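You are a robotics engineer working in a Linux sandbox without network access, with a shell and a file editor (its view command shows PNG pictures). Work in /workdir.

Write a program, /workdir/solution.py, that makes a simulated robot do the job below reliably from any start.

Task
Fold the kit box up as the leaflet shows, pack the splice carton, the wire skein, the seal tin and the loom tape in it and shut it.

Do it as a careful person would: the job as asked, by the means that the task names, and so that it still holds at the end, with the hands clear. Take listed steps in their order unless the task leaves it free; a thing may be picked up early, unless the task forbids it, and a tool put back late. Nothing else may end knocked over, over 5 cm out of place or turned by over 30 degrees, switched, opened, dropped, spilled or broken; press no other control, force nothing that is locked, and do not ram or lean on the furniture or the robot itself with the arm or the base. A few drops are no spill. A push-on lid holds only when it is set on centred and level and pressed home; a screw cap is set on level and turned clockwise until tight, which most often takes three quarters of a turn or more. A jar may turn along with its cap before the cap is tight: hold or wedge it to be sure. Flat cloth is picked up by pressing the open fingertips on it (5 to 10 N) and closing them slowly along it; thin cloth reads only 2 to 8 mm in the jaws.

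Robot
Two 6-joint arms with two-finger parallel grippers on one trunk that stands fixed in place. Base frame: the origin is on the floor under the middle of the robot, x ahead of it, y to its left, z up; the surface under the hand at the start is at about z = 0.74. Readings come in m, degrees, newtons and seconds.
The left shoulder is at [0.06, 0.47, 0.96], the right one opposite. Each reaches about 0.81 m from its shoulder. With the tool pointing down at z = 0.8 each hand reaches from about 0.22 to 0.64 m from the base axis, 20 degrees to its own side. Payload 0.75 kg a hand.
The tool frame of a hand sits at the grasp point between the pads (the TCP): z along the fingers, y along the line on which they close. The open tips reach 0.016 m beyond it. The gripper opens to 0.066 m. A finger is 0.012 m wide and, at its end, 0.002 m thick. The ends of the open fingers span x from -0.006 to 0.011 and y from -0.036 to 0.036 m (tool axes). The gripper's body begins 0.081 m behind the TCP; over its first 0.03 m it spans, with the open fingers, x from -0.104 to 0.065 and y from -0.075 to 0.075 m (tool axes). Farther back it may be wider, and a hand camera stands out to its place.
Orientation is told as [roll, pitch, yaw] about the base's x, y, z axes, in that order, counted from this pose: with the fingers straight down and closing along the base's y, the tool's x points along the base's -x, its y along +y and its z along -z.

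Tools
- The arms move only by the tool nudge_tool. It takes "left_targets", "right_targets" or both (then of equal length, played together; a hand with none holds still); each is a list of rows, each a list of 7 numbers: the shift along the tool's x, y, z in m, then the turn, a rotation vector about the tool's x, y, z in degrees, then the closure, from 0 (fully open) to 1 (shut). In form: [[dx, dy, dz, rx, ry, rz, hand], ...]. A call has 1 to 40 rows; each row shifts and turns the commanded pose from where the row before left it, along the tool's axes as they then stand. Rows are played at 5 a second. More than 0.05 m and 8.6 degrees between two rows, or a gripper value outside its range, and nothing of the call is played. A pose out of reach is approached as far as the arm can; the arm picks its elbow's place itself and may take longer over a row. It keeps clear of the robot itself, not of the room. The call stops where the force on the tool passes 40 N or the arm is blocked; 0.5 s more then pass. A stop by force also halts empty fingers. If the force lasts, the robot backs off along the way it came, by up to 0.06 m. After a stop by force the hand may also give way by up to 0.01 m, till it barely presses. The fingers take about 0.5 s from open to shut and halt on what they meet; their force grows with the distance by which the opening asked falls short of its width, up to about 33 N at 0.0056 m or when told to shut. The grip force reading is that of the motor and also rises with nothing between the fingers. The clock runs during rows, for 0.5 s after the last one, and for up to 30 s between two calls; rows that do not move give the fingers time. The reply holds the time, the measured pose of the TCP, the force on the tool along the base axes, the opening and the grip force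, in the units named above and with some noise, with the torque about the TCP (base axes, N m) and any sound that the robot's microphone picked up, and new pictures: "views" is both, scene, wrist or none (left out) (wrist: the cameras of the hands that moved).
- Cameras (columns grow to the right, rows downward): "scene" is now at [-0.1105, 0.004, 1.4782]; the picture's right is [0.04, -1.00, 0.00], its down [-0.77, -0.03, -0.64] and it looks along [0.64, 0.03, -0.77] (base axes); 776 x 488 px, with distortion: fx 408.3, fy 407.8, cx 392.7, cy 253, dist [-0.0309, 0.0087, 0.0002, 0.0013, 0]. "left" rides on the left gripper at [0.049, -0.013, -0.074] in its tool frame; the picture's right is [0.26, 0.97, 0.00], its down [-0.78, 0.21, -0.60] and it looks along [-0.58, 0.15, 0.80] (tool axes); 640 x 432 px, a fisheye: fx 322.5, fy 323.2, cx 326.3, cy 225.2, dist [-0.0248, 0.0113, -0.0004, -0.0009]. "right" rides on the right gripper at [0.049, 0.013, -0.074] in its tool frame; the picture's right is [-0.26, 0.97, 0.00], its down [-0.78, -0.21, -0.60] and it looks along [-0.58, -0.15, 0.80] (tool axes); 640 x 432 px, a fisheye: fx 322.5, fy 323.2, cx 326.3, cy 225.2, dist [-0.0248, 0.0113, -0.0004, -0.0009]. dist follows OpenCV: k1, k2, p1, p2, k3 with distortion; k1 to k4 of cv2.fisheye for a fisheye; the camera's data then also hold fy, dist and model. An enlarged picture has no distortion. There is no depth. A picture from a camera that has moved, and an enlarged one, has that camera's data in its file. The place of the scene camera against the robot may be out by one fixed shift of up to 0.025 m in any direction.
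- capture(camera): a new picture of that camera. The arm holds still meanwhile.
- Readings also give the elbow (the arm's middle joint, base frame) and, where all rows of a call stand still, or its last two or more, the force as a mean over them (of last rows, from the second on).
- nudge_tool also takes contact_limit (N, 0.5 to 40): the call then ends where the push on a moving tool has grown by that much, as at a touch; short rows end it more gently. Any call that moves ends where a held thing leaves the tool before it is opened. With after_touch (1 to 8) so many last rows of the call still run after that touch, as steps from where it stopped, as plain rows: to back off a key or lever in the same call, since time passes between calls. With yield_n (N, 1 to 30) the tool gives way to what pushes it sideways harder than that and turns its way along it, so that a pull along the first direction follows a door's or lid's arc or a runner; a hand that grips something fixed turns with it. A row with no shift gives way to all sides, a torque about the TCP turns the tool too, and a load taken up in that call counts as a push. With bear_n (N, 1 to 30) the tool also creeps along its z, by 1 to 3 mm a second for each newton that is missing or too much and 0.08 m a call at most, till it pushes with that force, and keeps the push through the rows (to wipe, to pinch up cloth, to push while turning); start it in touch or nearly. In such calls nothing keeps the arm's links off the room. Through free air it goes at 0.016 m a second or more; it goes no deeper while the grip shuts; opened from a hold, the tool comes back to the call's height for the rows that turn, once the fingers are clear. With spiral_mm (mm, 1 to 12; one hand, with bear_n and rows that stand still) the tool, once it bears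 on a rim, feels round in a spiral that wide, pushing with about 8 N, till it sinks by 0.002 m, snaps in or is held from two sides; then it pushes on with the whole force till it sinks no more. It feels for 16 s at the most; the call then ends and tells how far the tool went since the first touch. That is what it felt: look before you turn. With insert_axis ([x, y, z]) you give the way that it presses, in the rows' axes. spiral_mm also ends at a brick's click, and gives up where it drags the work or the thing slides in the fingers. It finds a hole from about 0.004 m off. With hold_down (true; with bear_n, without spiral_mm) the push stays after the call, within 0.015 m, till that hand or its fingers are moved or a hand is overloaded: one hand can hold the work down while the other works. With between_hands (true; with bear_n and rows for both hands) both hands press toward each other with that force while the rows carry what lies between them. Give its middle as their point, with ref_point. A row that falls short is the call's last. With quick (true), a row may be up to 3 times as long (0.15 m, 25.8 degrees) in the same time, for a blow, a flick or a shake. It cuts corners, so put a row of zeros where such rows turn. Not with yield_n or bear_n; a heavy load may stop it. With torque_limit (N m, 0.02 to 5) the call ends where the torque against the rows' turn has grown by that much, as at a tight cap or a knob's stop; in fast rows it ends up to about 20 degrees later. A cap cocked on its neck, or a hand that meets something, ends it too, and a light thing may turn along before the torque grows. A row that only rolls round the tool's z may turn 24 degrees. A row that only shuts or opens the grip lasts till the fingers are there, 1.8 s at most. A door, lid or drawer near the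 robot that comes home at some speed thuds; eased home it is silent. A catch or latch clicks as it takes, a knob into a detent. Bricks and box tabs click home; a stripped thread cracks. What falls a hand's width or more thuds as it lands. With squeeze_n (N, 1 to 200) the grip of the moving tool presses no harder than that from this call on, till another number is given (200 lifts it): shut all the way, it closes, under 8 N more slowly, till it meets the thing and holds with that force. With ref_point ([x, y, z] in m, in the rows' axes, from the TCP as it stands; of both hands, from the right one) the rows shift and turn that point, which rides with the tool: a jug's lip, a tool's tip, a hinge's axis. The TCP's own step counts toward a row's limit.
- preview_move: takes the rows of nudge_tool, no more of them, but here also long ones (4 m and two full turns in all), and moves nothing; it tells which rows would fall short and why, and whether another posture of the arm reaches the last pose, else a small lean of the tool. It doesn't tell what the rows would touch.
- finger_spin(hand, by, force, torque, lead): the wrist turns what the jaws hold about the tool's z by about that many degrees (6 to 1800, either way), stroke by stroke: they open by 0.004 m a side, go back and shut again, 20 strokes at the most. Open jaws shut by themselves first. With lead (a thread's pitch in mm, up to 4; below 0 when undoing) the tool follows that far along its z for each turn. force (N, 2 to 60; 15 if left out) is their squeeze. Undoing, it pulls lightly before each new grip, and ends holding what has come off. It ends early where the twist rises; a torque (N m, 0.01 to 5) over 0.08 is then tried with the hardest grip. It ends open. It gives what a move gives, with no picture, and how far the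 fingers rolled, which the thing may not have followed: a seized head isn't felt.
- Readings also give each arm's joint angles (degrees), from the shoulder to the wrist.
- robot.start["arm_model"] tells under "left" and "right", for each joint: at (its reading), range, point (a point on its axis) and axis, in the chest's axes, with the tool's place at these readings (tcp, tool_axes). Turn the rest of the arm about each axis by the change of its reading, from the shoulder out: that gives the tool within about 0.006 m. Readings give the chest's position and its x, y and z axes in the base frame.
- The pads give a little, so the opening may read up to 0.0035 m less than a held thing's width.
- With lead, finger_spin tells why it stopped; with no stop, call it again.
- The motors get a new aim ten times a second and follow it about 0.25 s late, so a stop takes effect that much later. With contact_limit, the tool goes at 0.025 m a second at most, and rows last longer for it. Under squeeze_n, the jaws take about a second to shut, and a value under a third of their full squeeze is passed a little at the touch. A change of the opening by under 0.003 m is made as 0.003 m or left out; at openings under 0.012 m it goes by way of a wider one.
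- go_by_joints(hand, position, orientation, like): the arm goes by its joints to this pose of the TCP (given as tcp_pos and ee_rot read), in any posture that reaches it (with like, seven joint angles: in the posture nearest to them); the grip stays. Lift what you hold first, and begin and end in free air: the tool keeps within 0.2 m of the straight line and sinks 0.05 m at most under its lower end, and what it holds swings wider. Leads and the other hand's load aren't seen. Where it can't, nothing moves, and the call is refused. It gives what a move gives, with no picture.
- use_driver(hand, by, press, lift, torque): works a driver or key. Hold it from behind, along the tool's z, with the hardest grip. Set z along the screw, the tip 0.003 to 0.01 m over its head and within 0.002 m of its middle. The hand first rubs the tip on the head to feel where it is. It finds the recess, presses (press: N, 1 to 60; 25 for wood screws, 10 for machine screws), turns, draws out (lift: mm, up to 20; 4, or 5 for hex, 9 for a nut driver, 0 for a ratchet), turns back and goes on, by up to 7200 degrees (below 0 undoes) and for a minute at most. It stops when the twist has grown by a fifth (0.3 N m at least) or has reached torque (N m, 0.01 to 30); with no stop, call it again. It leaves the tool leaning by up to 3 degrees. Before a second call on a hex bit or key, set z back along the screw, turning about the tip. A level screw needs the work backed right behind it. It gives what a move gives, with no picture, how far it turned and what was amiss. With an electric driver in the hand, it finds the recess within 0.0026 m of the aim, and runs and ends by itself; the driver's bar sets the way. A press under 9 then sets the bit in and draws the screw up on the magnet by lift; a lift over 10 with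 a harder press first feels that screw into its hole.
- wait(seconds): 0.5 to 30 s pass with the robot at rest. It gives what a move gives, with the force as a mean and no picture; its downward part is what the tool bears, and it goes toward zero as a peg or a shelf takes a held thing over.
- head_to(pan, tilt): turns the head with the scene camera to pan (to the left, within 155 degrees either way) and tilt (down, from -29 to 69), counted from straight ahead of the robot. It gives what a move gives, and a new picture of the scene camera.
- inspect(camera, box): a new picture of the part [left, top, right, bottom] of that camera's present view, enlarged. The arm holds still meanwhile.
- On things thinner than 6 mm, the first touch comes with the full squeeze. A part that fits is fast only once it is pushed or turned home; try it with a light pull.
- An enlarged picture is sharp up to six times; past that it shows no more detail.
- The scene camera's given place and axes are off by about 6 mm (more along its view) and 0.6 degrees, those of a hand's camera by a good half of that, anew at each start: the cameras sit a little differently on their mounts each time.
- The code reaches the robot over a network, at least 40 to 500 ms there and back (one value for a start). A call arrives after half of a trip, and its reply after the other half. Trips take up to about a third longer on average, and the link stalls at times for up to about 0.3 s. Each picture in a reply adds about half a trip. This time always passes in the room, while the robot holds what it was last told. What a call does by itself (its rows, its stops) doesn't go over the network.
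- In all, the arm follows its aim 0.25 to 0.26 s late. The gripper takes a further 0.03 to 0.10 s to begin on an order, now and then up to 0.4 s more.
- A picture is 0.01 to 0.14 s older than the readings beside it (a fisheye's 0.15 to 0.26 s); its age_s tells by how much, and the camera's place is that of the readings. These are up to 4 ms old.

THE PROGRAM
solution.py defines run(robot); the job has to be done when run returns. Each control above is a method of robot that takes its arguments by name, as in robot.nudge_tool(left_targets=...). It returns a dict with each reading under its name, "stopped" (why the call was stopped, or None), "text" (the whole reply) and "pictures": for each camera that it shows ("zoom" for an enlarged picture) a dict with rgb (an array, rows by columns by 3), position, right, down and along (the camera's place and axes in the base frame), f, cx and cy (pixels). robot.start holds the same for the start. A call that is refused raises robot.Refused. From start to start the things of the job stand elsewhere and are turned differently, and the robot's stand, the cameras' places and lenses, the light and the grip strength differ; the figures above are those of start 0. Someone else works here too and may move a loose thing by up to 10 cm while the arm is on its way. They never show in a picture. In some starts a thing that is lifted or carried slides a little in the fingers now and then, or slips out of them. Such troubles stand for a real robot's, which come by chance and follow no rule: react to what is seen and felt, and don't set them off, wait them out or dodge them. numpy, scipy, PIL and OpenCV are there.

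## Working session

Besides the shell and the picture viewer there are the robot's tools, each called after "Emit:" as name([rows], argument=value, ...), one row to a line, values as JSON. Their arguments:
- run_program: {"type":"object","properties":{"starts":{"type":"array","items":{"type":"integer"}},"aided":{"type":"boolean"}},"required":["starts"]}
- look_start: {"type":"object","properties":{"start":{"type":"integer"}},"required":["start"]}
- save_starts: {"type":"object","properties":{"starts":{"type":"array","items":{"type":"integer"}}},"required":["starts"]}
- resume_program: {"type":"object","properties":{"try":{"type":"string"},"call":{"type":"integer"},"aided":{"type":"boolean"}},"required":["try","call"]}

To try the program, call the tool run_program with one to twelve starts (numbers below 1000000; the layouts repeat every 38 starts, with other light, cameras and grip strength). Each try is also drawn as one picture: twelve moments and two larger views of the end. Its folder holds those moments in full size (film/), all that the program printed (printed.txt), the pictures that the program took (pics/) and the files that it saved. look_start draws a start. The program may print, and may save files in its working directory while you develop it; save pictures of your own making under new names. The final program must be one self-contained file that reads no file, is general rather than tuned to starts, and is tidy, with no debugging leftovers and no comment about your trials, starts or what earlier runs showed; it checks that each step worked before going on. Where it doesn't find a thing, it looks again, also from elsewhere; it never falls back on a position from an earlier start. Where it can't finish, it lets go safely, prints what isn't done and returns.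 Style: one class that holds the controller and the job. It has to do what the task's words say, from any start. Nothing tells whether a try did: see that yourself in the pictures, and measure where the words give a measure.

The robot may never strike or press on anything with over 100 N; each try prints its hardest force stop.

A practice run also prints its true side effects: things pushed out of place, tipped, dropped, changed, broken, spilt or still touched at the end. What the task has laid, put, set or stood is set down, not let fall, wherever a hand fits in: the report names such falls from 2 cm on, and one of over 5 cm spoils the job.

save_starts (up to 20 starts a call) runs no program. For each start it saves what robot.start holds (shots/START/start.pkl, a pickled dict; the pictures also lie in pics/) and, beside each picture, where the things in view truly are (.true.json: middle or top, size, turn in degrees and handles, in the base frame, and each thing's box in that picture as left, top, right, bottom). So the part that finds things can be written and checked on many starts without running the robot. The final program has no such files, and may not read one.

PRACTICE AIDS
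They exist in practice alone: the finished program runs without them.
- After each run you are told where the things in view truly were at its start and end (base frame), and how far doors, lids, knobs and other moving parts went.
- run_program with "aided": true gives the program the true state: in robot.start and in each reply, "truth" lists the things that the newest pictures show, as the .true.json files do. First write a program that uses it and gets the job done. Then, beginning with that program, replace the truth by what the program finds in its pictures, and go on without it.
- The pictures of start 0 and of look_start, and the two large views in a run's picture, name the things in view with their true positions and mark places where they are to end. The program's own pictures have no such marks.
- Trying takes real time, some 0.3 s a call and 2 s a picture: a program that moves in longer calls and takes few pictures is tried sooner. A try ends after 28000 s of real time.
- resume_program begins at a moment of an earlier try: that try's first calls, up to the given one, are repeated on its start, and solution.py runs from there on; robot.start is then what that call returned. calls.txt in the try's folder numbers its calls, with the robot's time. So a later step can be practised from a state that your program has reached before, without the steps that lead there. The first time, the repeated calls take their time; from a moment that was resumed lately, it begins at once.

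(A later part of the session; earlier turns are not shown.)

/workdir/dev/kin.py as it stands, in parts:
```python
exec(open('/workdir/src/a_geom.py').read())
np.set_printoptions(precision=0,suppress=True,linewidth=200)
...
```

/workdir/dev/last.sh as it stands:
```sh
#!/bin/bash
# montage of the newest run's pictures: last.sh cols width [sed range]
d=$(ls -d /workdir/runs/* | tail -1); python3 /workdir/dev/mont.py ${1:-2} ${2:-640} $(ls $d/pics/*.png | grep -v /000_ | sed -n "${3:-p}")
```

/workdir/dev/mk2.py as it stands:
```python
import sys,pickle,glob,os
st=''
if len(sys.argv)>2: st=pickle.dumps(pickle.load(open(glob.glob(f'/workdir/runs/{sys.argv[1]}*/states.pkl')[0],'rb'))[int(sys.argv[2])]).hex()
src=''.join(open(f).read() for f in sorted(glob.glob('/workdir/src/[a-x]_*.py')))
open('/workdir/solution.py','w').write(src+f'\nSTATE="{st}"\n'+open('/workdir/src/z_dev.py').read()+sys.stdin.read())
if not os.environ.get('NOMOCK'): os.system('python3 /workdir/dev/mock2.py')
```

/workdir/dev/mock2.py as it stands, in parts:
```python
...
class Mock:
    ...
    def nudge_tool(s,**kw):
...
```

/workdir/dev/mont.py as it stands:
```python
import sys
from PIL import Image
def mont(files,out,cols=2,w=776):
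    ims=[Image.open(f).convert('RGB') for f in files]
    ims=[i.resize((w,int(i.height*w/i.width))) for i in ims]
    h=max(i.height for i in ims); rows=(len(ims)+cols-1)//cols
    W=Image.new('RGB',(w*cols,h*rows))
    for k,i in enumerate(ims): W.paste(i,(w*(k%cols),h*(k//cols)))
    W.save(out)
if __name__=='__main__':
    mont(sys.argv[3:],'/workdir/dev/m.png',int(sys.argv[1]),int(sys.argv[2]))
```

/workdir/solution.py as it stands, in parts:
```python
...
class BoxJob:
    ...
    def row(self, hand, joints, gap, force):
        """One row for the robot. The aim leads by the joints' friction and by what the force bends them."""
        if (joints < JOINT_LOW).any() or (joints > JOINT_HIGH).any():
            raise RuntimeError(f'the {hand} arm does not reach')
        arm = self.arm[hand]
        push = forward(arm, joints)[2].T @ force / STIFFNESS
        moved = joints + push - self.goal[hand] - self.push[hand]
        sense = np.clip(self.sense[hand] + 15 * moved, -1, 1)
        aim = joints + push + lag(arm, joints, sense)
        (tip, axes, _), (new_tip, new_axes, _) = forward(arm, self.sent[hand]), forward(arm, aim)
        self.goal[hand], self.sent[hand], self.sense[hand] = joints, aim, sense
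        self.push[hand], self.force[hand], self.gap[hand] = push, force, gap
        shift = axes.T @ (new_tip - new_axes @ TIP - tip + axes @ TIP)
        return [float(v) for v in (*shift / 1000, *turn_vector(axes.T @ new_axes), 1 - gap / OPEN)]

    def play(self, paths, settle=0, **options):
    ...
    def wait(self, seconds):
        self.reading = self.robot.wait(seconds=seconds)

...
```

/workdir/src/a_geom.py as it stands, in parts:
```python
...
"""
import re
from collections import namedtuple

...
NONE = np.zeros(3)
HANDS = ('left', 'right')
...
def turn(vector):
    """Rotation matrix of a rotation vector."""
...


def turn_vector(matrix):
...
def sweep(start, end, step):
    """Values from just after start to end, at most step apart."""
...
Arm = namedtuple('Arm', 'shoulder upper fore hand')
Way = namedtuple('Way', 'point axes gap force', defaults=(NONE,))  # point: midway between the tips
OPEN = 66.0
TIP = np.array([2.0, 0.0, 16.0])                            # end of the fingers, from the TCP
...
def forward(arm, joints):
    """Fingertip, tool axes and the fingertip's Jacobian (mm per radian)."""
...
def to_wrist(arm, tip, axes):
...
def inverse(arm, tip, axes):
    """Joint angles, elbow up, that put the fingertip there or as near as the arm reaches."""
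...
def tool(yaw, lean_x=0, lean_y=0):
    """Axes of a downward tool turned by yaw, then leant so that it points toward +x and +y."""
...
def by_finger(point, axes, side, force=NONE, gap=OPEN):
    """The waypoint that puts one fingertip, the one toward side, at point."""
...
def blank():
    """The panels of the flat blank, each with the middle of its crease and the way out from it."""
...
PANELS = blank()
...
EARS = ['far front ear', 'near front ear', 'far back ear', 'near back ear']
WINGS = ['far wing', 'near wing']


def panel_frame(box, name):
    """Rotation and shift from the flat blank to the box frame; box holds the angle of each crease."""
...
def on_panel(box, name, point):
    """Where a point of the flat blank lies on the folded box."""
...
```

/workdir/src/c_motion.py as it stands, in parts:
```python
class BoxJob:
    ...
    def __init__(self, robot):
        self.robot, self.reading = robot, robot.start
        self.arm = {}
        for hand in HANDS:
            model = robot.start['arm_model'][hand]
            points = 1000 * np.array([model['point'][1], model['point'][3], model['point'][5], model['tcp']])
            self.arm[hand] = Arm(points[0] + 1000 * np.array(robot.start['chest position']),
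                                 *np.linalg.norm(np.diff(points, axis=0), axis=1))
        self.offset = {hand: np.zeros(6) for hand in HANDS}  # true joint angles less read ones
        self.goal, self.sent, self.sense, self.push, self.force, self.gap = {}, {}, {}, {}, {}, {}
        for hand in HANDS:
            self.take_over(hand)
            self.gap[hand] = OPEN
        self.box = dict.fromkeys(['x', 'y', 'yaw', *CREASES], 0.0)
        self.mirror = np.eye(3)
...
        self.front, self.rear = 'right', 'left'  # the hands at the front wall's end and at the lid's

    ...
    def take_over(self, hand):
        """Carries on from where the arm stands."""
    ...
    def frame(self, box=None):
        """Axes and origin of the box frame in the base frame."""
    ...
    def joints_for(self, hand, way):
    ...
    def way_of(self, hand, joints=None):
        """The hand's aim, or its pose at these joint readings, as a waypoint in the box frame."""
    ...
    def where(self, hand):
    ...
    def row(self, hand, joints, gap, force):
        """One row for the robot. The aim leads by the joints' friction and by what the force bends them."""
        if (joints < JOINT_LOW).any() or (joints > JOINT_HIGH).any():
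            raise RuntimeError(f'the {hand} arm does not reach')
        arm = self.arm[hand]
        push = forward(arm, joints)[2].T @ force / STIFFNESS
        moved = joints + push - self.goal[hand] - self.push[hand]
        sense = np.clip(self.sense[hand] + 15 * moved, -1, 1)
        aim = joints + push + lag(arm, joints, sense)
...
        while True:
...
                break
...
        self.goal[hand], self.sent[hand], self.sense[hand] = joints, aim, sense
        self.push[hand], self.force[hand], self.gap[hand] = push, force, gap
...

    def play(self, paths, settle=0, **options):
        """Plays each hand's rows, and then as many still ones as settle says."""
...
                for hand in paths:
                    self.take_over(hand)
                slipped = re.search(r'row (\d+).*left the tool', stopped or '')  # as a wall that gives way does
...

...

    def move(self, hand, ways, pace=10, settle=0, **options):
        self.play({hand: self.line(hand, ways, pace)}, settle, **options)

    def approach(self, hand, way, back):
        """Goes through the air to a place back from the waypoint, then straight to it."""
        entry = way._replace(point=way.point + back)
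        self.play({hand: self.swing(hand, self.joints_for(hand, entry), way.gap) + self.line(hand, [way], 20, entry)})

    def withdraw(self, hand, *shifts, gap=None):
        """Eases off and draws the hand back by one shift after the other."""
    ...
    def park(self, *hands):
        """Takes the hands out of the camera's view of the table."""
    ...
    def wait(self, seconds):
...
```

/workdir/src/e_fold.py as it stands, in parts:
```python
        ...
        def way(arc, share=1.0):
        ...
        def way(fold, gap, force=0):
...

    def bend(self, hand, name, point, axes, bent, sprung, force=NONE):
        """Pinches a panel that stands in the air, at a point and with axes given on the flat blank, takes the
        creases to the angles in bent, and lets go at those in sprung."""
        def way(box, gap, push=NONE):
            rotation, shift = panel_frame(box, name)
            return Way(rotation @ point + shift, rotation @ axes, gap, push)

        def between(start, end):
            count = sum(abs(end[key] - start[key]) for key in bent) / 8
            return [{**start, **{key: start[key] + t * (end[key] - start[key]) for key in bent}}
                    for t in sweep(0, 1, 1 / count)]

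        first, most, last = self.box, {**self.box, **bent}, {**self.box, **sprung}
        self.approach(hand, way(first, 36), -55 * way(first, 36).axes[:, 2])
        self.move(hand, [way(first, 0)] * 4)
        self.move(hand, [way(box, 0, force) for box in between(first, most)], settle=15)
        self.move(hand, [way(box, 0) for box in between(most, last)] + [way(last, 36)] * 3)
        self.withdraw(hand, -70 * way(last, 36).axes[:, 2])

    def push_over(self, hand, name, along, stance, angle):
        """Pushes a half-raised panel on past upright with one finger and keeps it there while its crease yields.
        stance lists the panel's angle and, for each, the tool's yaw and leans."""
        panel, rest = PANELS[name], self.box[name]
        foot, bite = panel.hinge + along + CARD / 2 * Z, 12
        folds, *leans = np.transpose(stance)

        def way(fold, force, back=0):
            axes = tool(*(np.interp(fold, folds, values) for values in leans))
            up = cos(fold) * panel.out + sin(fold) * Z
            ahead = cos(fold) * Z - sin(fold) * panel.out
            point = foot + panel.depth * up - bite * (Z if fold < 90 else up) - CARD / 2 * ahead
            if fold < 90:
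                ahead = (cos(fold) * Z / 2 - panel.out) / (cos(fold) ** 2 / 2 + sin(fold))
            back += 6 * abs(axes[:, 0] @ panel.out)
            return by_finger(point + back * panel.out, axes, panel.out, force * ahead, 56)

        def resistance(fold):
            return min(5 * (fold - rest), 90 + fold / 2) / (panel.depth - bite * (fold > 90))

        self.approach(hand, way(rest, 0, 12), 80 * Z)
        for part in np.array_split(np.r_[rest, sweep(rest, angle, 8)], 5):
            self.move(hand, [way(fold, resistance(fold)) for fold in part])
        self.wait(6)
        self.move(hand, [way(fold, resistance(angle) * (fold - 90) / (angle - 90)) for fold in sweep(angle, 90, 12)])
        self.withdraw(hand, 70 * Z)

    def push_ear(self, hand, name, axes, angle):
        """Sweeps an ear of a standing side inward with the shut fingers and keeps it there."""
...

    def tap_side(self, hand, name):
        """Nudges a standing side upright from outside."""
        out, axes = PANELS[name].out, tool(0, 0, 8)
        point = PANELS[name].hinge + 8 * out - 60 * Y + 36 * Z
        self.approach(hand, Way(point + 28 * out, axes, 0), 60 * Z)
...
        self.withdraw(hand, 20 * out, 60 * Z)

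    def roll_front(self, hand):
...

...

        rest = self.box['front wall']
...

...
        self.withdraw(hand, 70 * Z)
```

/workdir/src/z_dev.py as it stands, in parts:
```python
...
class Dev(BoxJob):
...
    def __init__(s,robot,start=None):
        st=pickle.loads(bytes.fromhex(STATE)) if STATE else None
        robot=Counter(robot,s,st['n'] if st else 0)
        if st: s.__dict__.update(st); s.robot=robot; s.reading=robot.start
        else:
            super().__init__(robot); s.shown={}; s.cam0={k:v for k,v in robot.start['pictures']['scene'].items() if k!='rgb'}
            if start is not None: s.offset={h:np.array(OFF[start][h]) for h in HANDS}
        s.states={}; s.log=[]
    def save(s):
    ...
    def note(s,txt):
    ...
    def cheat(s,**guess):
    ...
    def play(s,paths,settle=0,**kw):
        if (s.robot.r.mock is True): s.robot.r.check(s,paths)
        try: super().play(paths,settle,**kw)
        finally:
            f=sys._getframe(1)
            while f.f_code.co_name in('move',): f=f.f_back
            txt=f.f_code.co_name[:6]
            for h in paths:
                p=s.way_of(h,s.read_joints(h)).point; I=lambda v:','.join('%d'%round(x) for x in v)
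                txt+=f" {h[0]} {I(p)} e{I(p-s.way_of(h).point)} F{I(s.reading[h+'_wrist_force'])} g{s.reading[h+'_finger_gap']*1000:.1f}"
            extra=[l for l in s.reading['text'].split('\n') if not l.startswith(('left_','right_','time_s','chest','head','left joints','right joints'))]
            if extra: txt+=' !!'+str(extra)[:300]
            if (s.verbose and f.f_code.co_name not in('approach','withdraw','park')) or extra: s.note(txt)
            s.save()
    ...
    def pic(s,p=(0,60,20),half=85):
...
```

```bash
cd /workdir; python3 - <<'E'
import re
s=open('src/c_motion.py').read()
a=s.index('    def play(self'); b=s.index('    def move(self')
s=s[:a]+'''    def play(self, paths, settle=0, **options):
        """Plays each hand's rows, and then as many still ones as settle says."""
        first, count = 0, max(map(len, paths.values())) + settle
        while first < count:
            last = min(count, first + 40)
            self.hear(self.robot.nudge_tool(**options, **{
                hand + '_targets': [self.row(hand, *rows[min(i, len(rows) - 1)]) for i in range(first, last)]
                for hand, rows in paths.items()}))
            stopped = self.reading['stopped']
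            if stopped or 'now the measured' in self.reading['text']:
                for hand in paths:
                    self.take_over(hand)
                slipped = re.search(r'row (\\d+).*left the tool', stopped or '')  # as a wall that gives way does
                if not slipped:
                    raise RuntimeError(f'a move was cut short ({stopped})')
                last = first + max(1, int(slipped[1]) - 2)
            first = last

    def hear(self, reading):
        self.reading = reading
        self.clicks += sum(sounds.count('click') for sounds in re.findall('heard:.*', reading['text']))

'''+s[b:]
s=s.replace('''        (tip, axes, _), (new_tip, new_axes, _) = forward(arm, self.sent[hand]), forward(arm, aim)
        self.goal[hand], self.sent[hand], self.sense[hand] = joints, aim, sense
        self.push[hand], self.force[hand], self.gap[hand] = push, force, gap
        shift = axes.T @ (new_tip - new_axes @ TIP - tip + axes @ TIP)
        return [float(v) for v in (*shift / 1000, *turn_vector(axes.T @ new_axes), 1 - gap / OPEN)]
''','''        tip, axes, _ = forward(arm, self.sent[hand])
        while True:
            new_tip, new_axes, _ = forward(arm, aim)
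            shift, swing = axes.T @ (new_tip - new_axes @ TIP - tip + axes @ TIP), turn_vector(axes.T @ new_axes)
            if np.linalg.norm(shift) < 49 and np.linalg.norm(swing) < 8.5:
                break
            aim = aim + (self.sent[hand] - aim) / 8
        self.goal[hand], self.sent[hand], self.sense[hand] = joints, aim, sense
        self.push[hand], self.force[hand], self.gap[hand] = push, force, gap
        return [float(v) for v in (*shift / 1000, *swing, np.clip(1 - gap / OPEN, 0, 1))]
''')
s=s.replace("        self.mirror = np.eye(3)\n","        self.mirror = np.eye(3)\n        self.clicks = 0\n")
s=s.replace("self.reading = self.robot.wait(seconds=seconds)","self.hear(self.robot.wait(seconds=seconds))")
open('src/c_motion.py','w').write(s)
s=open('src/a_geom.py').read().replace("from collections import","import re\nfrom collections import"); open('src/a_geom.py','w').write(s)
s=open('src/z_dev.py').read().replace("    verbose=True\n","    verbose=True; clicks=0\n"); open('src/z_dev.py','w').write(s)
s=open('src/e_fold.py').read()
s=s[:s.index('    def roll_front')]+'''    def tap_side(self, hand, name):
        """Nudges a standing side upright from outside."""
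        out, axes = PANELS[name].out, tool(0, 0, 8)
        point = PANELS[name].hinge + 8 * out - 60 * Y + 36 * Z
        self.approach(hand, Way(point + 28 * out, axes, 0), 60 * Z)
        self.move(hand, [Way(point, axes, 0, -1.5 * out)], settle=4)
        self.withdraw(hand, 20 * out, 60 * Z)

    def roll_front(self, hand):
        """Stands the scooped front wall up and rolls its inner wall over the ears. One finger leads the inner
        wall, and the other comes to back the front wall."""
        def raising(fold, force, back=0):
            end = on_panel({'front wall': fold, 'wall top': 0, 'inner wall': 0}, 'inner wall', -196 * Y - 2 * Z)
            return Way(end - 14 * Z - back * Y, tool(0, 0, 25), 0, force * Y)

        def leading(y, z, lean, gap, force):
            return by_finger(y * Y + z * Z, tool(0, 0, lean), Y, force, gap)

        rest = self.box['front wall']
        self.approach(hand, raising(rest, 0, 12), 30 * Z - 10 * Y)
        self.move(hand, [raising(rest, 0)] + [raising(fold, 1) for fold in sweep(rest, 90, 8)])
        self.move(hand, [leading(-80, 80, 30, OPEN, 2 * Y), leading(-68, 68, 35, OPEN, Y - 3 * Z),
                         leading(-63, 55, 40, OPEN, -4 * Z), leading(-68, 40, 50, 54, -4 * Z)])
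        self.move(hand, [leading(-76, 41, 50, 40, -6 * Z), leading(-76, 41, 50, 40, Y - 20 * Z)], settle=6)
        self.move(hand, [leading(-76, 41, 50, 40, -3 * Z), leading(-72, 33, 25, 31, -2 * Z),
                         leading(-71, 24, 0, 28, -2 * Z), leading(-71, 13, -3, 28, -2 * Z)])

    def seat_tabs(self, hand):
        """Squeezes the double wall low down, where the tabs ride over the floor, and strokes them into their slots."""
        self.move(hand, [Way(-93 * Y + 14 * Z, tool(0), 0)], settle=5)
        point = self.where(hand)
        self.move(hand, [Way(point, tool(0), 0)] * 5 + [Way(point, tool(0), 0, -push * Z) for push in sweep(0, 14, 2)],
                  settle=3, squeeze_n=6)
        self.move(hand, [Way(self.where(hand), tool(0), OPEN)], settle=3, squeeze_n=200)
        self.withdraw(hand, 70 * Z)
'''
open('src/e_fold.py','w').write(s)
E
sed -n '/def raise_lid/,/^    def /p' runs/033_start23/solution.py | head -30 | cut -c1-170
cat > dev/t.py <<'E'
exec(open('/workdir/src/a_geom.py').read())
import itertools
arms={'left':Arm(np.array([60,470,960.]),305.8,300,199.7),'right':Arm(np.array([60,-470,960.]),305.8,300,199.7)}
def score(h,pose,pts,A):
    R=turn(Z*pose[2]); o=np.array([pose[0],pose[1],740]); m=99
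    for p in pts:
        d=np.linalg.norm(to_wrist(arms[h],o+R@p,R@A)); q=inverse(arms[h],o+R@p,R@A); m=min(m,585-d,2*(q[4]-18))
    return m
def path(s):
    n=('far' if s>0 else 'near')+' wing'
    return [on_panel({'back wall':b,'lid':l,n:90},n,np.array([s*111,280,-8])) for b,l in((48,0),(90,0),(90,35),(90,76))]
for x0 in (390,420,450):
  for yaw in (-45,-30,0,30,45,60,90):
    best=None
    for y0 in range(-160,100,20):
      for fh in HANDS:
        nh=[h for h in HANDS if h!=fh][0]; pose=(x0,y0,yaw)
        a=max((score(fh,pose,path(1),tool(0,-10,ly)),ly) for ly in(-30,-15,0,15,30)); b=max((score(nh,pose,path(-1),tool(0,20,ly)),ly) for ly in(-30,-15,0,15,30))
        t=max((score('right',pose,[np.array([0,-105,70])],tool(0,lx,12)),lx) for lx in(0,15,30)); k=max((score('left',pose,[np.array([0,105,30])],tool(0,lx,-25)),lx) for lx in(-20,0,20))
        c=(round(min(a[0],b[0],t[0],k[0])),y0,fh,np.round([a,b,t,k]).tolist())
        if best is None or c>best: best=c
    print(x0,yaw,best)
E
python3 dev/t.py
```

```text
    def raise_lid(self, angle):
        """Lifts the lid's end on one finger."""
        hand, under = self.rear, PANELS['flap'].hinge + 18 * Y - 14 * Z

        def way(lid):
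            return by_finger(on_panel({**self.box, 'lid': lid}, 'flap', under),
                             turn(X * (0.6 * lid - 55)) @ tool(0), -Z)

        rest = self.box['lid']
        self.approach(hand, way(rest), 50 * Y + 10 * Z)
        self.move(hand, [way(lid) for lid in sweep(rest, angle, 4)], 20)
        self.wait(3)
        self.move(hand, [way(lid) for lid in sweep(angle, 0.4 * angle, 4)], 20)
        self.withdraw(hand, 60 * Y, 60 * Z)

    def crease(self, hand, name, point, axes, angle):
390 -45 (-14, -120, 'right', [[-14.0, 30.0], [50.0, 0.0], [63.0, 30.0], [0.0, 20.0]])
390 -30 (-16, -160, 'right', [[-16.0, 30.0], [35.0, -30.0], [32.0, 30.0], [18.0, 20.0]])
390 0 (-28, 0, 'left', [[-28.0, -30.0], [-24.0, 30.0], [63.0, 0.0], [84.0, -20.0]])
390 30 (21, -20, 'left', [[34.0, -30.0], [21.0, 0.0], [63.0, 0.0], [29.0, -20.0]])
390 45 (33, 20, 'left', [[44.0, -15.0], [42.0, 30.0], [54.0, 15.0], [33.0, 20.0]])
390 60 (43, 40, 'left', [[43.0, -15.0], [56.0, 30.0], [51.0, 30.0], [55.0, 20.0]])
390 90 (45, -120, 'left', [[52.0, -30.0], [74.0, 30.0], [50.0, 30.0], [45.0, -20.0]])
420 -45 (-35, -140, 'right', [[-29.0, 30.0], [35.0, -15.0], [58.0, 30.0], [-35.0, 20.0]])
420 -30 (-41, -160, 'right', [[-41.0, 30.0], [27.0, -30.0], [32.0, 0.0], [-2.0, 20.0]])
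420 0 (-47, 20, 'left', [[-38.0, -30.0], [-47.0, 30.0], [73.0, 0.0], [84.0, -20.0]])
420 30 (22, 40, 'left', [[48.0, -30.0], [22.0, 30.0], [56.0, 15.0], [35.0, -20.0]])
420 45 (26, 40, 'left', [[33.0, -15.0], [51.0, 30.0], [33.0, 30.0], [26.0, 20.0]])
420 60 (43, 0, 'left', [[43.0, -15.0], [58.0, 30.0], [53.0, 30.0], [62.0, 20.0]])
420 90 (23, -120, 'left', [[38.0, -30.0], [77.0, 15.0], [23.0, 30.0], [38.0, -20.0]])
450 -45 (-57, -140, 'right', [[-54.0, 30.0], [18.0, -15.0], [56.0, 30.0], [-57.0, 20.0]])
450 -30 (-66, -160, 'right', [[-66.0, 30.0], [12.0, -30.0], [37.0, 0.0], [-23.0, 20.0]])
450 0 (-62, 20, 'left', [[-62.0, -30.0], [-58.0, 30.0], [62.0, 0.0], [58.0, -20.0]])
450 30 (19, 40, 'left', [[23.0, -30.0], [19.0, 30.0], [33.0, 15.0], [42.0, -20.0]])
450 45 (25, 40, 'left', [[28.0, -30.0], [58.0, 30.0], [42.0, 30.0], [25.0, 20.0]])
450 60 (19, 0, 'left', [[19.0, -15.0], [64.0, 30.0], [28.0, 30.0], [62.0, 20.0]])
450 90 (4, -140, 'left', [[5.0, -30.0], [73.0, 15.0], [4.0, 30.0], [9.0, -20.0]])
```

```bash
cd /workdir; cat >> src/e_fold.py <<'E'

    def grip_front(self):
        """Takes the box by its double wall."""
        self.approach(self.front, WALL_GRIP._replace(gap=36), 60 * Z)
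        self.move(self.front, [WALL_GRIP], settle=3)

    def raise_lid(self):
        """One hand tips the box up so that a finger of the other gets under the flap and stands the back wall up."""
        def tipped(angle):
            roll, edge = turn(X * angle), PANELS['front wall'].hinge
            return Way(edge + roll @ (WALL_GRIP.point - edge), roll @ WALL_GRIP.axes, 0, -3 * Z)

        def lifting(fold, reach=22):
            box = {'back wall': min(fold, 90), 'lid': max(fold - 90, 0), 'flap': 0}
            point = on_panel(box, 'flap', PANELS['flap'].hinge + (PANELS['flap'].depth - reach) * Y - 30 * X + 5 * Z)
            return by_finger(point, tool(0, 0, np.interp(fold, (35, 100), (-55, -25))), Y)

        self.approach(self.rear, lifting(0, -10), 40 * Z)
        self.move(self.front, [tipped(12)])
        self.move(self.rear, [lifting(0)])
        self.move(self.front, [tipped(0)])
        self.move(self.rear, [lifting(fold) for fold in sweep(0, 102, 4)], 25, settle=10)
        self.move(self.rear, [lifting(fold) for fold in sweep(102, 46, 5)] + [lifting(46, -40)], 25)

    def turn_box(self, x, y, yaw):
        """Slides the gripped box to a new place."""
        start, end, rows = {key: self.box[key] for key in ('x', 'y', 'yaw')}, dict(x=x, y=y, yaw=yaw), []
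        for t in sweep(0, 1, 0.07):
            self.box.update({key: value + t * (end[key] - value) for key, value in start.items()})
            rows.append((self.joints_for(self.front, WALL_GRIP), 0, NONE))
        self.play({self.front: rows})
E
python3 - <<'E'
s=open('/workdir/src/a_geom.py').read()
s=s.replace("WINGS = ['far wing', 'near wing']\n","WINGS = ['far wing', 'near wing']\nWALL_GRIP = Way(np.array([-20, -93, 20.0]), tool(0, 15), 0)\n")
open('/workdir/src/a_geom.py','w').write(s)
E
python3 dev/mk2.py 070 142 <<'E'
def run(robot):
    j=Dev(robot,23); F,B=j.front,j.rear; j.cheat(**{'front wall':90,'wall top':90,'inner wall':90,'near side':89,'far side':89})
    j.withdraw(B,100*Z); j.park(B); j.move(F,[j.way_of(F)],squeeze_n=200)
    j.grip_front(); j.raise_lid(); j.cheat(**{'back wall':48}); j.pic((0,150,90),75)
    for n in WINGS:
        s=PANELS[n].out[0]
        j.bend(B,n,np.array([s*110,293,0]),turn(Z*-10*s)@turn(X*-90)@tool(0),{n:102},{n:56}); j.cheat(**{n:56})
    j.pic((0,150,90),75)
    j.bend(B,'flap',np.array([-30,346,0]),turn(X*-90)@tool(0),{'back wall':28,'flap':112},{'back wall':42,'flap':62}); j.cheat(**{'flap':62,'back wall':42})
    j.park(B); j.turn_box(420,0,55); j.withdraw(F,NONE,NONE,70*Z,gap=40); j.park(F); j.pic((0,60,60),75); j.cheat()
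E
```

```text
mock okWARN 143 ['withdraw', 'move'] {'hh': 19}  [array([ -50.,  -40.,   63.,   -9.,   44., -107.])]
WARN 170 ['bend', 'move'] {'box': 9} near wing [array([-50., -33.,  58.,  35., 101., -47.])]
```

Emit:
resume_program(try="runs/070_start23", call=142, aided=true)

```text
start 23: the program crashed; ended at 356 s after 12 calls; force stops 0; side effects: rk box front is still touched; rk box inner is still touched; picture: runs/071_start23/film.png
truly, at the start (base frame, m): kit box middle [0.432, -0.057, 0.741], turned -1.0 degrees; splice carton middle [0.453, -0.357, 0.75], turned 33.0 degrees; kit box inside top [0.432, -0.056, 0.743], turned -1.0 degrees; wire skein middle [0.481, 0.477, 0.749], turned 26.0 degrees; seal tin middle [0.55, -0.429, 0.749], turned 114.0 degrees; loom tape middle [0.636, -0.446, 0.749], turned 163.0 degrees; kit box left back ear middle [0.319, 0.066, 0.741], turned to 0.0 degrees (shut 90.0, open 0.0); kit box back wall middle [0.435, 0.063, 0.741], turned to -0.0 degrees (shut 90.0, open 0.0); kit box left side middle [0.316, -0.054, 0.741], turned to 0.0 degrees (shut 90.0, open 0.0); kit box inner wall middle [0.427, -0.232, 0.741], turned to 0.0 degrees (shut 90.0, open 0.0); kit box left lid wing middle [0.332, 0.185, 0.741], turned to 0.0 degrees (shut 90.0, open 0.0); kit box wall top middle [0.428, -0.206, 0.741], turned to -0.0 degrees (shut 90.0, open 0.0); kit box lid middle [0.438, 0.179, 0.741], turned to 0.0 degrees (shut 90.0, open 0.0); kit box left front ear middle [0.313, -0.177, 0.741], turned to -0.0 degrees (shut 90.0, open 0.0); kit box front wall middle [0.429, -0.178, 0.741], turned to -0.0 degrees (shut 90.0, open 0.0); kit box right back ear middle [0.55, 0.06, 0.741], turned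 to 0.0 degrees (shut 90.0, open 0.0)
truly, at the end (base frame, m): kit box middle [0.43, -0.058, 0.742], turned -4.0 degrees; splice carton middle [0.453, -0.357, 0.75], turned 33.0 degrees; kit box inside top [0.43, -0.056, 0.744], turned -4.0 degrees; wire skein middle [0.481, 0.477, 0.749], turned 26.0 degrees; seal tin middle [0.55, -0.429, 0.749], turned 114.0 degrees; loom tape middle [0.636, -0.446, 0.749], turned 163.0 degrees; kit box inner wall middle [0.424, -0.148, 0.766], turned to 90.6 degrees (shut 90.0, open 0.0); kit box front wall middle [0.424, -0.154, 0.766], turned to 89.7 degrees (shut 90.0, open 0.0); kit box wall top middle [0.424, -0.151, 0.79], turned to 90.0 degrees (shut 90.0, open 0.0); kit box left front ear middle [0.362, -0.147, 0.766], turned to 89.6 degrees (shut 90.0, open 0.0); kit box left side middle [0.339, -0.052, 0.766], turned to 89.3 degrees (shut 90.0, open 0.0); kit box right side middle [0.522, -0.064, 0.766], turned to 89.2 degrees (shut 90.0, open 0.0); kit box left back ear middle [0.372, 0.043, 0.767], turned to 82.3 degrees (shut 90.0, open 0.0); kit box right back ear middle [0.502, 0.037, 0.767], turned to 75.7 degrees (shut 90.0, open 0.0); kit box back wall middle [0.438, 0.063, 0.742], turned to -1.8 degrees (shut 90.0, open 0.0); kit box lid flap middle [0.453, 0.283, 0.788], turned to 1.2 degrees (shut 90.0, open 0.0)
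truly, parts that move: kit box left back ear turns from 90 (shut) to 0 (open) degrees: 0 at the start, 0 to 82.7 on the way, 82.3 at the end; kit box back wall turns from 90 (shut) to 0 (open) degrees: -0 at the start, -1.8 to 0.2 on the way, -1.8 at the end; kit box left side turns from 90 (shut) to 0 (open) degrees: 0 at the start, 0 to 89.7 on the way, 89.3 at the end; kit box inner wall turns from 90 (shut) to 0 (open) degrees: 0 at the start, 0 to 109.1 on the way, 90.6 at the end; kit box left lid wing turns from 90 (shut) to 0 (open) degrees: 0 at the start, 0 to 0 on the way, 0 at the end; kit box wall top turns from 90 (shut) to 0 (open) degrees: -0 at the start, -0 to 94.8 on the way, 90 at the end; kit box lid turns from 90 (shut) to 0 (open) degrees: 0 at the start, -2.5 to 14.7 on the way, 14.7 at the end; kit box left front ear turns from 90 (shut) to 0 (open) degrees: -0 at the start, -0 to 89.6 on the way, 89.6 at the end
145 run r 2,-87,127 e0,1,5 F1,1,0 g50.9 | 
147 grip_f r -19,-93,20 e1,0,0 F0,1,6 g8.5 | 
149 raise_ r -19,-98,21 e1,0,0 F1,2,3 g8.5 | LI=-2 Y=-58 TI=11
150 raise_ l -30,322,35 e0,-4,2 F1,0,-1 g65.9 | 
151 raise_ r -17,-96,21 e3,-3,1 F-3,-3,6 g8.5 | LI=2 X=430 TI=0
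152 raise_ l -33,22,259 e-3,2,1 F-3,4,-1 g65.9 | iW=91 bW=-2 LI=15
153 raise_ l -31,288,251 e-1,1,-2 F0,-1,-2 g65.9 | 
154 pic | 
Traceback (most recent call last):
  File "solution.py", line 594, in run
    j.bend(B,n,np.array([s*110,293,0]),turn(Z*-10*s)@turn(X*-90)@tool(0),{n:102},{n:56}); j.cheat(**{n:56})
    ~~~~~~^^^^^^^^^^^^^^^^^^^^^^^^^^^^^^^^^^^^^^^^^^^^^^^^^^^^^^^^^^^^^^^^^^^^^^^^^^^^^^
  File "solution.py", line 401, in bend
    self.approach(hand, way(first, 36), -55 * way(first, 36).axes[:, 2])
    ~~~~~~~~~~~~~^^^^^^^^^^^^^^^^^^^^^^^^^^^^^^^^^^^^^^^^^^^^^^^^^^^^^^^
  File "solution.py", line 307, in approach
    self.play({hand: self.swing(hand, self.joints_for(hand, entry), way.gap) + self.line(hand, [way], 20, entry)})
    ~~~~~~~~~^^^^^^^^^^^^^^^^^^^^^^^^^^^^^^^^^^^^^^^^^^^^^^^^^^^^^^^^^^^^^^^^^^^^^^^^^^^^^^^^^^^^^^^^^^^^^^^^^^^^^
  File "solution.py", line 565, in play
    try: super().play(paths,settle,**kw)
         ~~~~~~~~~~~~^^^^^^^^^^^^^^^^^^^
  File "solution.py", line 285, in play
    hand + '_targets': [self.row(hand, *rows[min(i, len(rows) - 1)]) for i in range(first, last)]
                        ~~~~~~~~^^^^^^^^^^^^^^^^^^^^^^^^^^^^^^^^^^^^
  File "solution.py", line 262, in row
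    raise RuntimeError(f'the {hand} arm does not reach')
RuntimeError: the left arm does not reach
```

```bash
cd /workdir; dev/last.sh 3 520
```

```text
(no output)
```

View /workdir/dev/m.png

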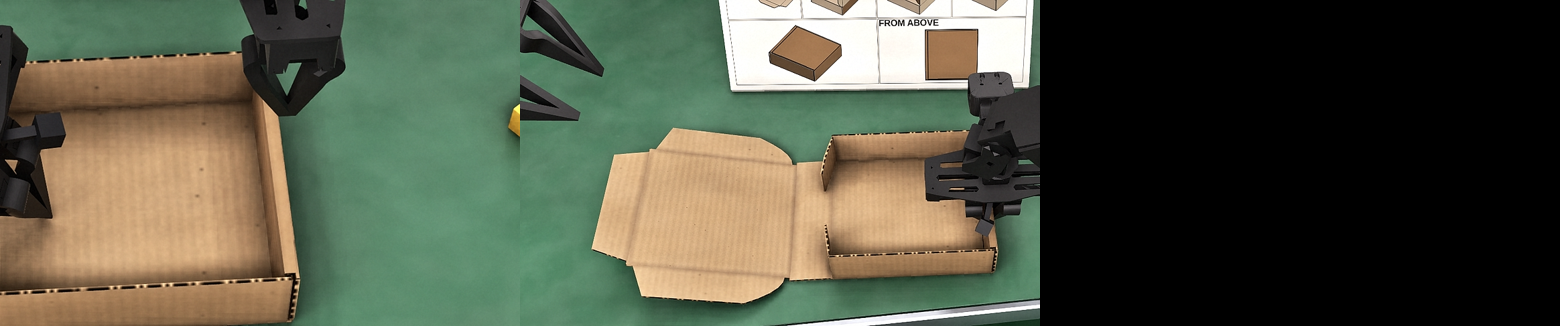

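```bash
cd /workdir; python3 - <<'E'
s=open('src/c_motion.py').read()
s=s.replace('''    def approach(self''','''    def follow(self, ways, change, pace=20, settle=0):
        """Changes the box's place and creases step by step. ways gives each hand's waypoint for the box as it is."""
        start = dict(self.box)

        def rows_at(share):
            self.box.update({key: start[key] + share * (end - start[key]) for key, end in change.items()})
            return [(self.joints_for(hand, way()), way().gap, self.frame()[0] @ way().force) for hand, way in ways.items()]

        count = 1
        for hand, *rows in zip(ways, *map(rows_at, np.linspace(0, 1, 5))):
            tips, axes, _ = zip(*(forward(self.arm[hand], row[0]) for row in rows))
            count = max(count, np.linalg.norm(np.diff(tips, axis=0), axis=1).sum() / pace,
                        sum(np.linalg.norm(turn_vector(a.T @ b)) for a, b in zip(axes, axes[1:])) / 7)
        self.play(dict(zip(ways, zip(*map(rows_at, sweep(0, 1, 1 / count))))), settle)

    def approach(self''')
open('src/c_motion.py','w').write(s)
s=open('src/z_dev.py').read().replace("in('move',)","in('move','follow')"); open('src/z_dev.py','w').write(s)
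s=open('src/e_fold.py').read()
a=s.index('    def bend(self'); b=s.index('    def push_over')
s=s[:a]+'''    def pinch(self, name, point, axes, gap=0, force=NONE):
        """The waypoint that rides on a panel, given as on the flat blank."""
        rotation, shift = panel_frame(self.box, name)
        return Way(rotation @ point + shift, rotation @ axes, gap, rotation @ force)

    def bend(self, hand, name, point, axes, bent, sprung):
        """Pinches a panel that stands in the air, takes the creases to the angles in bent, and lets go at sprung."""
        grip = partial(self.pinch, name, point, axes)
        self.approach(hand, grip(40), -50 * grip().axes[:, 2])
        self.move(hand, [grip()], settle=2)
        self.follow({hand: grip}, bent, settle=8)
        self.follow({hand: grip}, sprung)
        self.withdraw(hand, NONE, -60 * grip().axes[:, 2], gap=40)

'''+s[b:]
s=s[:s.index('    def raise_lid')]+'''    def raise_lid(self):
        """One hand tips the box up so that the other can take the flap and pull the back wall upright."""
        def tipped(angle=0):
            roll, edge = turn(X * angle), PANELS['front wall'].hinge
            return Way(edge + roll @ (WALL_GRIP.point - edge), roll @ WALL_GRIP.axes, 0, -2 * Z)

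        def lifting(back=0):
            return by_finger(grip().point + 5 * Z + back * Y, turn(X * 35) @ axes, Y, gap=OPEN - self.box['lid'])

        axes = turn(X * -90) @ tool(0)
        grip = partial(self.pinch, 'flap', np.array([-40, 346, 0]), axes)
        self.approach(self.rear, lifting(32), 40 * Z)
        self.move(self.front, [tipped(12)])
        self.move(self.rear, [lifting()])
        self.move(self.front, [tipped()])
        self.follow({self.rear: lifting}, {'lid': 30})
        self.move(self.rear, [grip(14), grip()], settle=2)
        self.follow({self.front: tipped, self.rear: lambda: grip(0, 2 * Y)},
                    {'x': 420, 'y': 80, 'yaw': 0, 'back wall': 90, 'lid': 15}, settle=8)
        self.follow({self.rear: grip}, {'back wall': 50, 'lid': 15})
        self.withdraw(self.rear, NONE, -50 * grip().axes[:, 2], gap=40)
'''
open('src/e_fold.py','w').write(s)
s=open('src/a_geom.py').read().replace("tool(0, 15), 0)","tool(0, 20), 0)"); open('src/a_geom.py','w').write(s)
E
python3 dev/mk2.py 070 142 <<'E'
def run(robot):
    j=Dev(robot,23); F,B=j.front,j.rear; j.cheat(**{'front wall':90,'wall top':90,'inner wall':90,'near side':89,'far side':89})
    j.withdraw(B,100*Z+30*Y); j.park(B); j.move(F,[j.way_of(F)],squeeze_n=200)
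    j.grip_front(); j.raise_lid(); j.pic((0,150,90),75); j.cheat()
    for n in WINGS:
        s=PANELS[n].out[0]
        j.bend(B,n,np.array([s*110,293,0]),turn(Z*-10*s)@turn(X*-90)@tool(0),{n:102},{n:56}); j.cheat()
    j.pic((0,150,90),75)
    j.bend(B,'flap',np.array([-30,346,0]),turn(X*-90)@tool(0),{'back wall':35,'lid':5,'flap':112},{'back wall':45,'lid':12,'flap':62}); j.cheat()
    j.park(B); j.follow({F:lambda:WALL_GRIP},dict(x=420,y=0,yaw=55)); j.withdraw(F,NONE,NONE,70*Z,gap=40); j.park(F); j.pic((0,60,60),75); j.cheat()
E
```

```text
145 run r 0,-91,122 e0,0,0 F0,-1,0 g50.0 | nbE=0 nS=0 iW=0 wT=-0 nfE=-0 fW=-0 fbE=0 X=432 Y=-57 YA=-2
147 grip_f r -20,-93,20 e0,0,0 F0,-1,0 g2.0 | 

Traceback (most recent call last):
  File "/workdir/dev/mock2.py", line 47, in <module>
    with contextlib.redirect_stdout(out): run(Mock(23,None))
                                          ~~~^^^^^^^^^^^^^^^
  File "/workdir/solution.py", line 597, in run
    j.grip_front(); j.raise_lid(); j.pic((0,150,90),75); j.cheat()
                    ~~~~~~~~~~~^^
  File "/workdir/solution.py", line 510, in raise_lid
    grip = partial(self.pinch, 'flap', np.array([-40, 346, 0]), axes)
           ^^^^^^^
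NameError: name 'partial' is not defined
```

```bash
cd /workdir; sed -i 's/^from collections import namedtuple/from collections import namedtuple\nfrom functools import partial/' src/a_geom.py; sed -n '/^def run/,$p' solution.py > dev/cur.py; python3 dev/mk2.py 070 142 < dev/cur.py
```

```text
mock ok
```

Emit:
resume_program(try="runs/070_start23", call=142, aided=true)

```text
start 23: the program ran to its end; ended at 407 s after 36 calls; force stops 0; side effects: rk box lid is still touched; picture: runs/072_start23/film.png
truly, at the start (base frame, m): kit box middle [0.432, -0.057, 0.741], turned -1.0 degrees; splice carton middle [0.453, -0.357, 0.75], turned 33.0 degrees; kit box inside top [0.432, -0.056, 0.743], turned -1.0 degrees; wire skein middle [0.481, 0.477, 0.749], turned 26.0 degrees; seal tin middle [0.55, -0.429, 0.749], turned 114.0 degrees; loom tape middle [0.636, -0.446, 0.749], turned 163.0 degrees; kit box left back ear middle [0.319, 0.066, 0.741], turned to 0.0 degrees (shut 90.0, open 0.0); kit box back wall middle [0.435, 0.063, 0.741], turned to -0.0 degrees (shut 90.0, open 0.0); kit box left side middle [0.316, -0.054, 0.741], turned to 0.0 degrees (shut 90.0, open 0.0); kit box inner wall middle [0.427, -0.232, 0.741], turned to 0.0 degrees (shut 90.0, open 0.0); kit box left lid wing middle [0.332, 0.185, 0.741], turned to 0.0 degrees (shut 90.0, open 0.0); kit box wall top middle [0.428, -0.206, 0.741], turned to -0.0 degrees (shut 90.0, open 0.0); kit box lid middle [0.438, 0.179, 0.741], turned to 0.0 degrees (shut 90.0, open 0.0); kit box left front ear middle [0.313, -0.177, 0.741], turned to -0.0 degrees (shut 90.0, open 0.0); kit box front wall middle [0.429, -0.178, 0.741], turned to -0.0 degrees (shut 90.0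, open 0.0); kit box right back ear middle [0.55, 0.06, 0.741], turned to 0.0 degrees (shut 90.0, open 0.0)
truly, at the end (base frame, m): kit box middle [0.421, -0.001, 0.742], turned 53.0 degrees; splice carton middle [0.453, -0.357, 0.75], turned 33.0 degrees; kit box inside top [0.42, 0.0, 0.743], turned 53.0 degrees; wire skein middle [0.481, 0.477, 0.749], turned 26.0 degrees; seal tin middle [0.55, -0.429, 0.749], turned 114.0 degrees; loom tape middle [0.636, -0.446, 0.749], turned 163.0 degrees; kit box right lid wing middle [0.312, 0.211, 0.808], turned to 1.4 degrees (shut 90.0, open 0.0); kit box lid flap middle [0.199, 0.163, 0.887], turned to 54.1 degrees (shut 90.0, open 0.0); kit box right back ear middle [0.38, 0.111, 0.766], turned to 75.7 degrees (shut 90.0, open 0.0); kit box left front ear middle [0.459, -0.107, 0.766], turned to 89.6 degrees (shut 90.0, open 0.0); kit box lid middle [0.251, 0.125, 0.806], turned to 40.6 degrees (shut 90.0, open 0.0); kit box left side middle [0.366, -0.075, 0.766], turned to 89.2 degrees (shut 90.0, open 0.0); kit box right side middle [0.476, 0.073, 0.766], turned to 89.0 degrees (shut 90.0, open 0.0); kit box wall top middle [0.496, -0.057, 0.79], turned to 84.5 degrees (shut 90.0, open 0.0); kit box front wall middle [0.499, -0.059, 0.766], turned to 89.4 degrees (shut 90.0, open 0.0); kit box inner wall middle [0.493, -0.055, 0.767], turned to 94.6 degrees (shut 90.0, open 0.0)
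truly, parts that move: kit box left back ear turns from 90 (shut) to 0 (open) degrees: 0 at the start, 0 to 82.3 on the way, 82.3 at the end; kit box back wall turns from 90 (shut) to 0 (open) degrees: -0 at the start, -0 to 2.3 on the way, 2.3 at the end; kit box left side turns from 90 (shut) to 0 (open) degrees: 0 at the start, 0 to 89.3 on the way, 89.2 at the end; kit box inner wall turns from 90 (shut) to 0 (open) degrees: 0 at the start, 0 to 96.1 on the way, 94.6 at the end; kit box left lid wing turns from 90 (shut) to 0 (open) degrees: 0 at the start, 0 to 100 on the way, 53 at the end; kit box wall top turns from 90 (shut) to 0 (open) degrees: -0 at the start, -0 to 90.7 on the way, 84.5 at the end; kit box lid turns from 90 (shut) to 0 (open) degrees: 0 at the start, -2.6 to 87.6 on the way, 40.6 at the end; kit box left front ear turns from 90 (shut) to 0 (open) degrees: -0 at the start, -0 to 90 on the way, 89.6 at the end
145 run r 2,-87,127 e0,1,5 F2,2,-1 g50.9 | 
147 grip_f r -20,-93,20 e0,0,0 F0,1,2 g8.5 | 
149 raise_ r -19,-98,20 e1,0,0 F2,2,2 g8.5 | LI=-2 TI=11
150 raise_ l -40,323,34 e0,-4,1 F3,0,-2 g65.9 | 
151 raise_ r -17,-97,20 e3,-4,0 F-2,-2,2 g8.5 | LI=2 X=431 Y=-58 TI=0
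152 raise_ l -41,308,123 e-1,0,1 F0,0,-2 g36.2 | LI=14
153 raise_ l -40,317,104 e0,-2,2 F0,0,0 g1.8 | FL=2
154 raise_ r -12,-96,22 e8,-3,2 F-2,-5,4 g11.2 l -36,50,244 e4,5,0 F-2,7,-6 g2.0 | FL=-10 LI=88 X=428 Y=80 YA=-1 TI=12
155 raise_ l -42,213,220 e-2,1,-1 F2,-2,-1 g1.8 | iW=94 wT=86 FL=-4 LI=54 X=423 TI=6
157 pic | iW=96 wT=85 FL=-0 TI=0
159 bend l 113,287,51 e3,-1,12 F2,1,2 g0.0 | LI=26 X=421
160 bend l 86,285,63 e3,3,2 F4,3,-1 g0.0 | fWi=2 LI=29 X=416 YA=3
161 bend l 98,280,57 e-2,-4,-1 F-3,-1,1 g0.0 | LI=31
164 bend l -110,265,83 e0,-4,1 F0,1,-1 g2.0 | LI=34
165 bend l -83,254,101 e-1,-3,0 F-1,1,0 g2.0 | nWi=100 LI=30 Y=82
166 bend l -100,256,98 e0,-2,0 F1,1,0 g1.8 | nWi=56
168 pic | nWi=53
170 bend l -31,314,107 e-1,-3,1 F1,2,1 g1.8 | FL=-2
171 bend l -31,256,155 e-1,-3,0 F-1,0,0 g2.0 | FL=103 LI=39 Y=84 YA=1 TI=2
172 bend l -32,220,205 e-2,-1,0 F3,-3,-3 g1.8 | iW=94 FL=54 wT=86 LI=47 TI=4
175 run r -23,-96,20 e-3,-3,0 F-2,-2,0 g8.5 | bW=2 X=421 Y=-2 YA=53 TI=0
178 pic | LI=41 wT=84
```

```bash
cd /workdir; dev/last.sh 3 520 '2,$p'
```

```text
(no output)
```

View /workdir/dev/m.png

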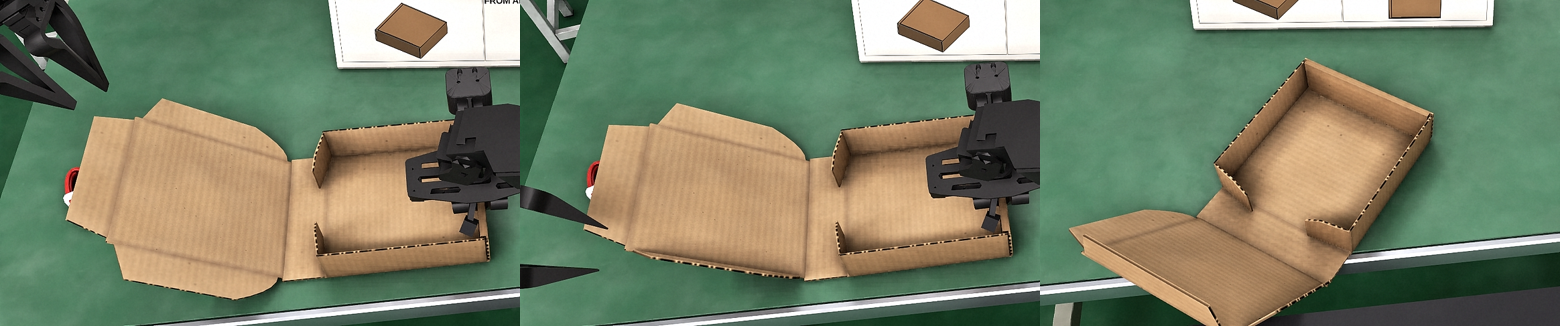

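```bash
cd /workdir; python3 dev/mk2.py 070 142 <<'E'
def run(robot):
    j=Dev(robot,23); F,B=j.front,j.rear; j.cheat(**{'front wall':90,'wall top':90,'inner wall':90,'near side':89,'far side':89})
    j.withdraw(B,100*Z+30*Y); j.move(F,[j.way_of(F)],squeeze_n=200)
    j.grip_front(); j.pic((0,150,90),110); j.cheat()
    j.push_ear(B,'far back ear',tool(0,12,-15),160); j.push_ear(B,'near back ear',tool(0,0,-10),160); j.note('rest')
    j.raise_lid(); j.pic((0,150,90),90); j.cheat()
    for n in WINGS:
        s=PANELS[n].out[0]
        j.bend(B,n,np.array([s*110,293,0]),turn(Z*-10*s)@turn(X*-90)@tool(0),{n:102},{n:56}); j.cheat()
    j.pic((0,150,90),90)
    j.bend(B,'flap',np.array([-30,346,0]),turn(X*-90)@tool(0),{'back wall':35,'lid':5,'flap':118},{'back wall':45,'lid':12,'flap':62}); j.cheat()
    j.park(B); j.follow({F:lambda:WALL_GRIP},dict(x=420,y=0,yaw=55)); j.withdraw(F,NONE,NONE,70*Z,gap=40); j.park(F); j.pic((0,60,60),75); j.cheat()
E
```

```text
mock ok
```

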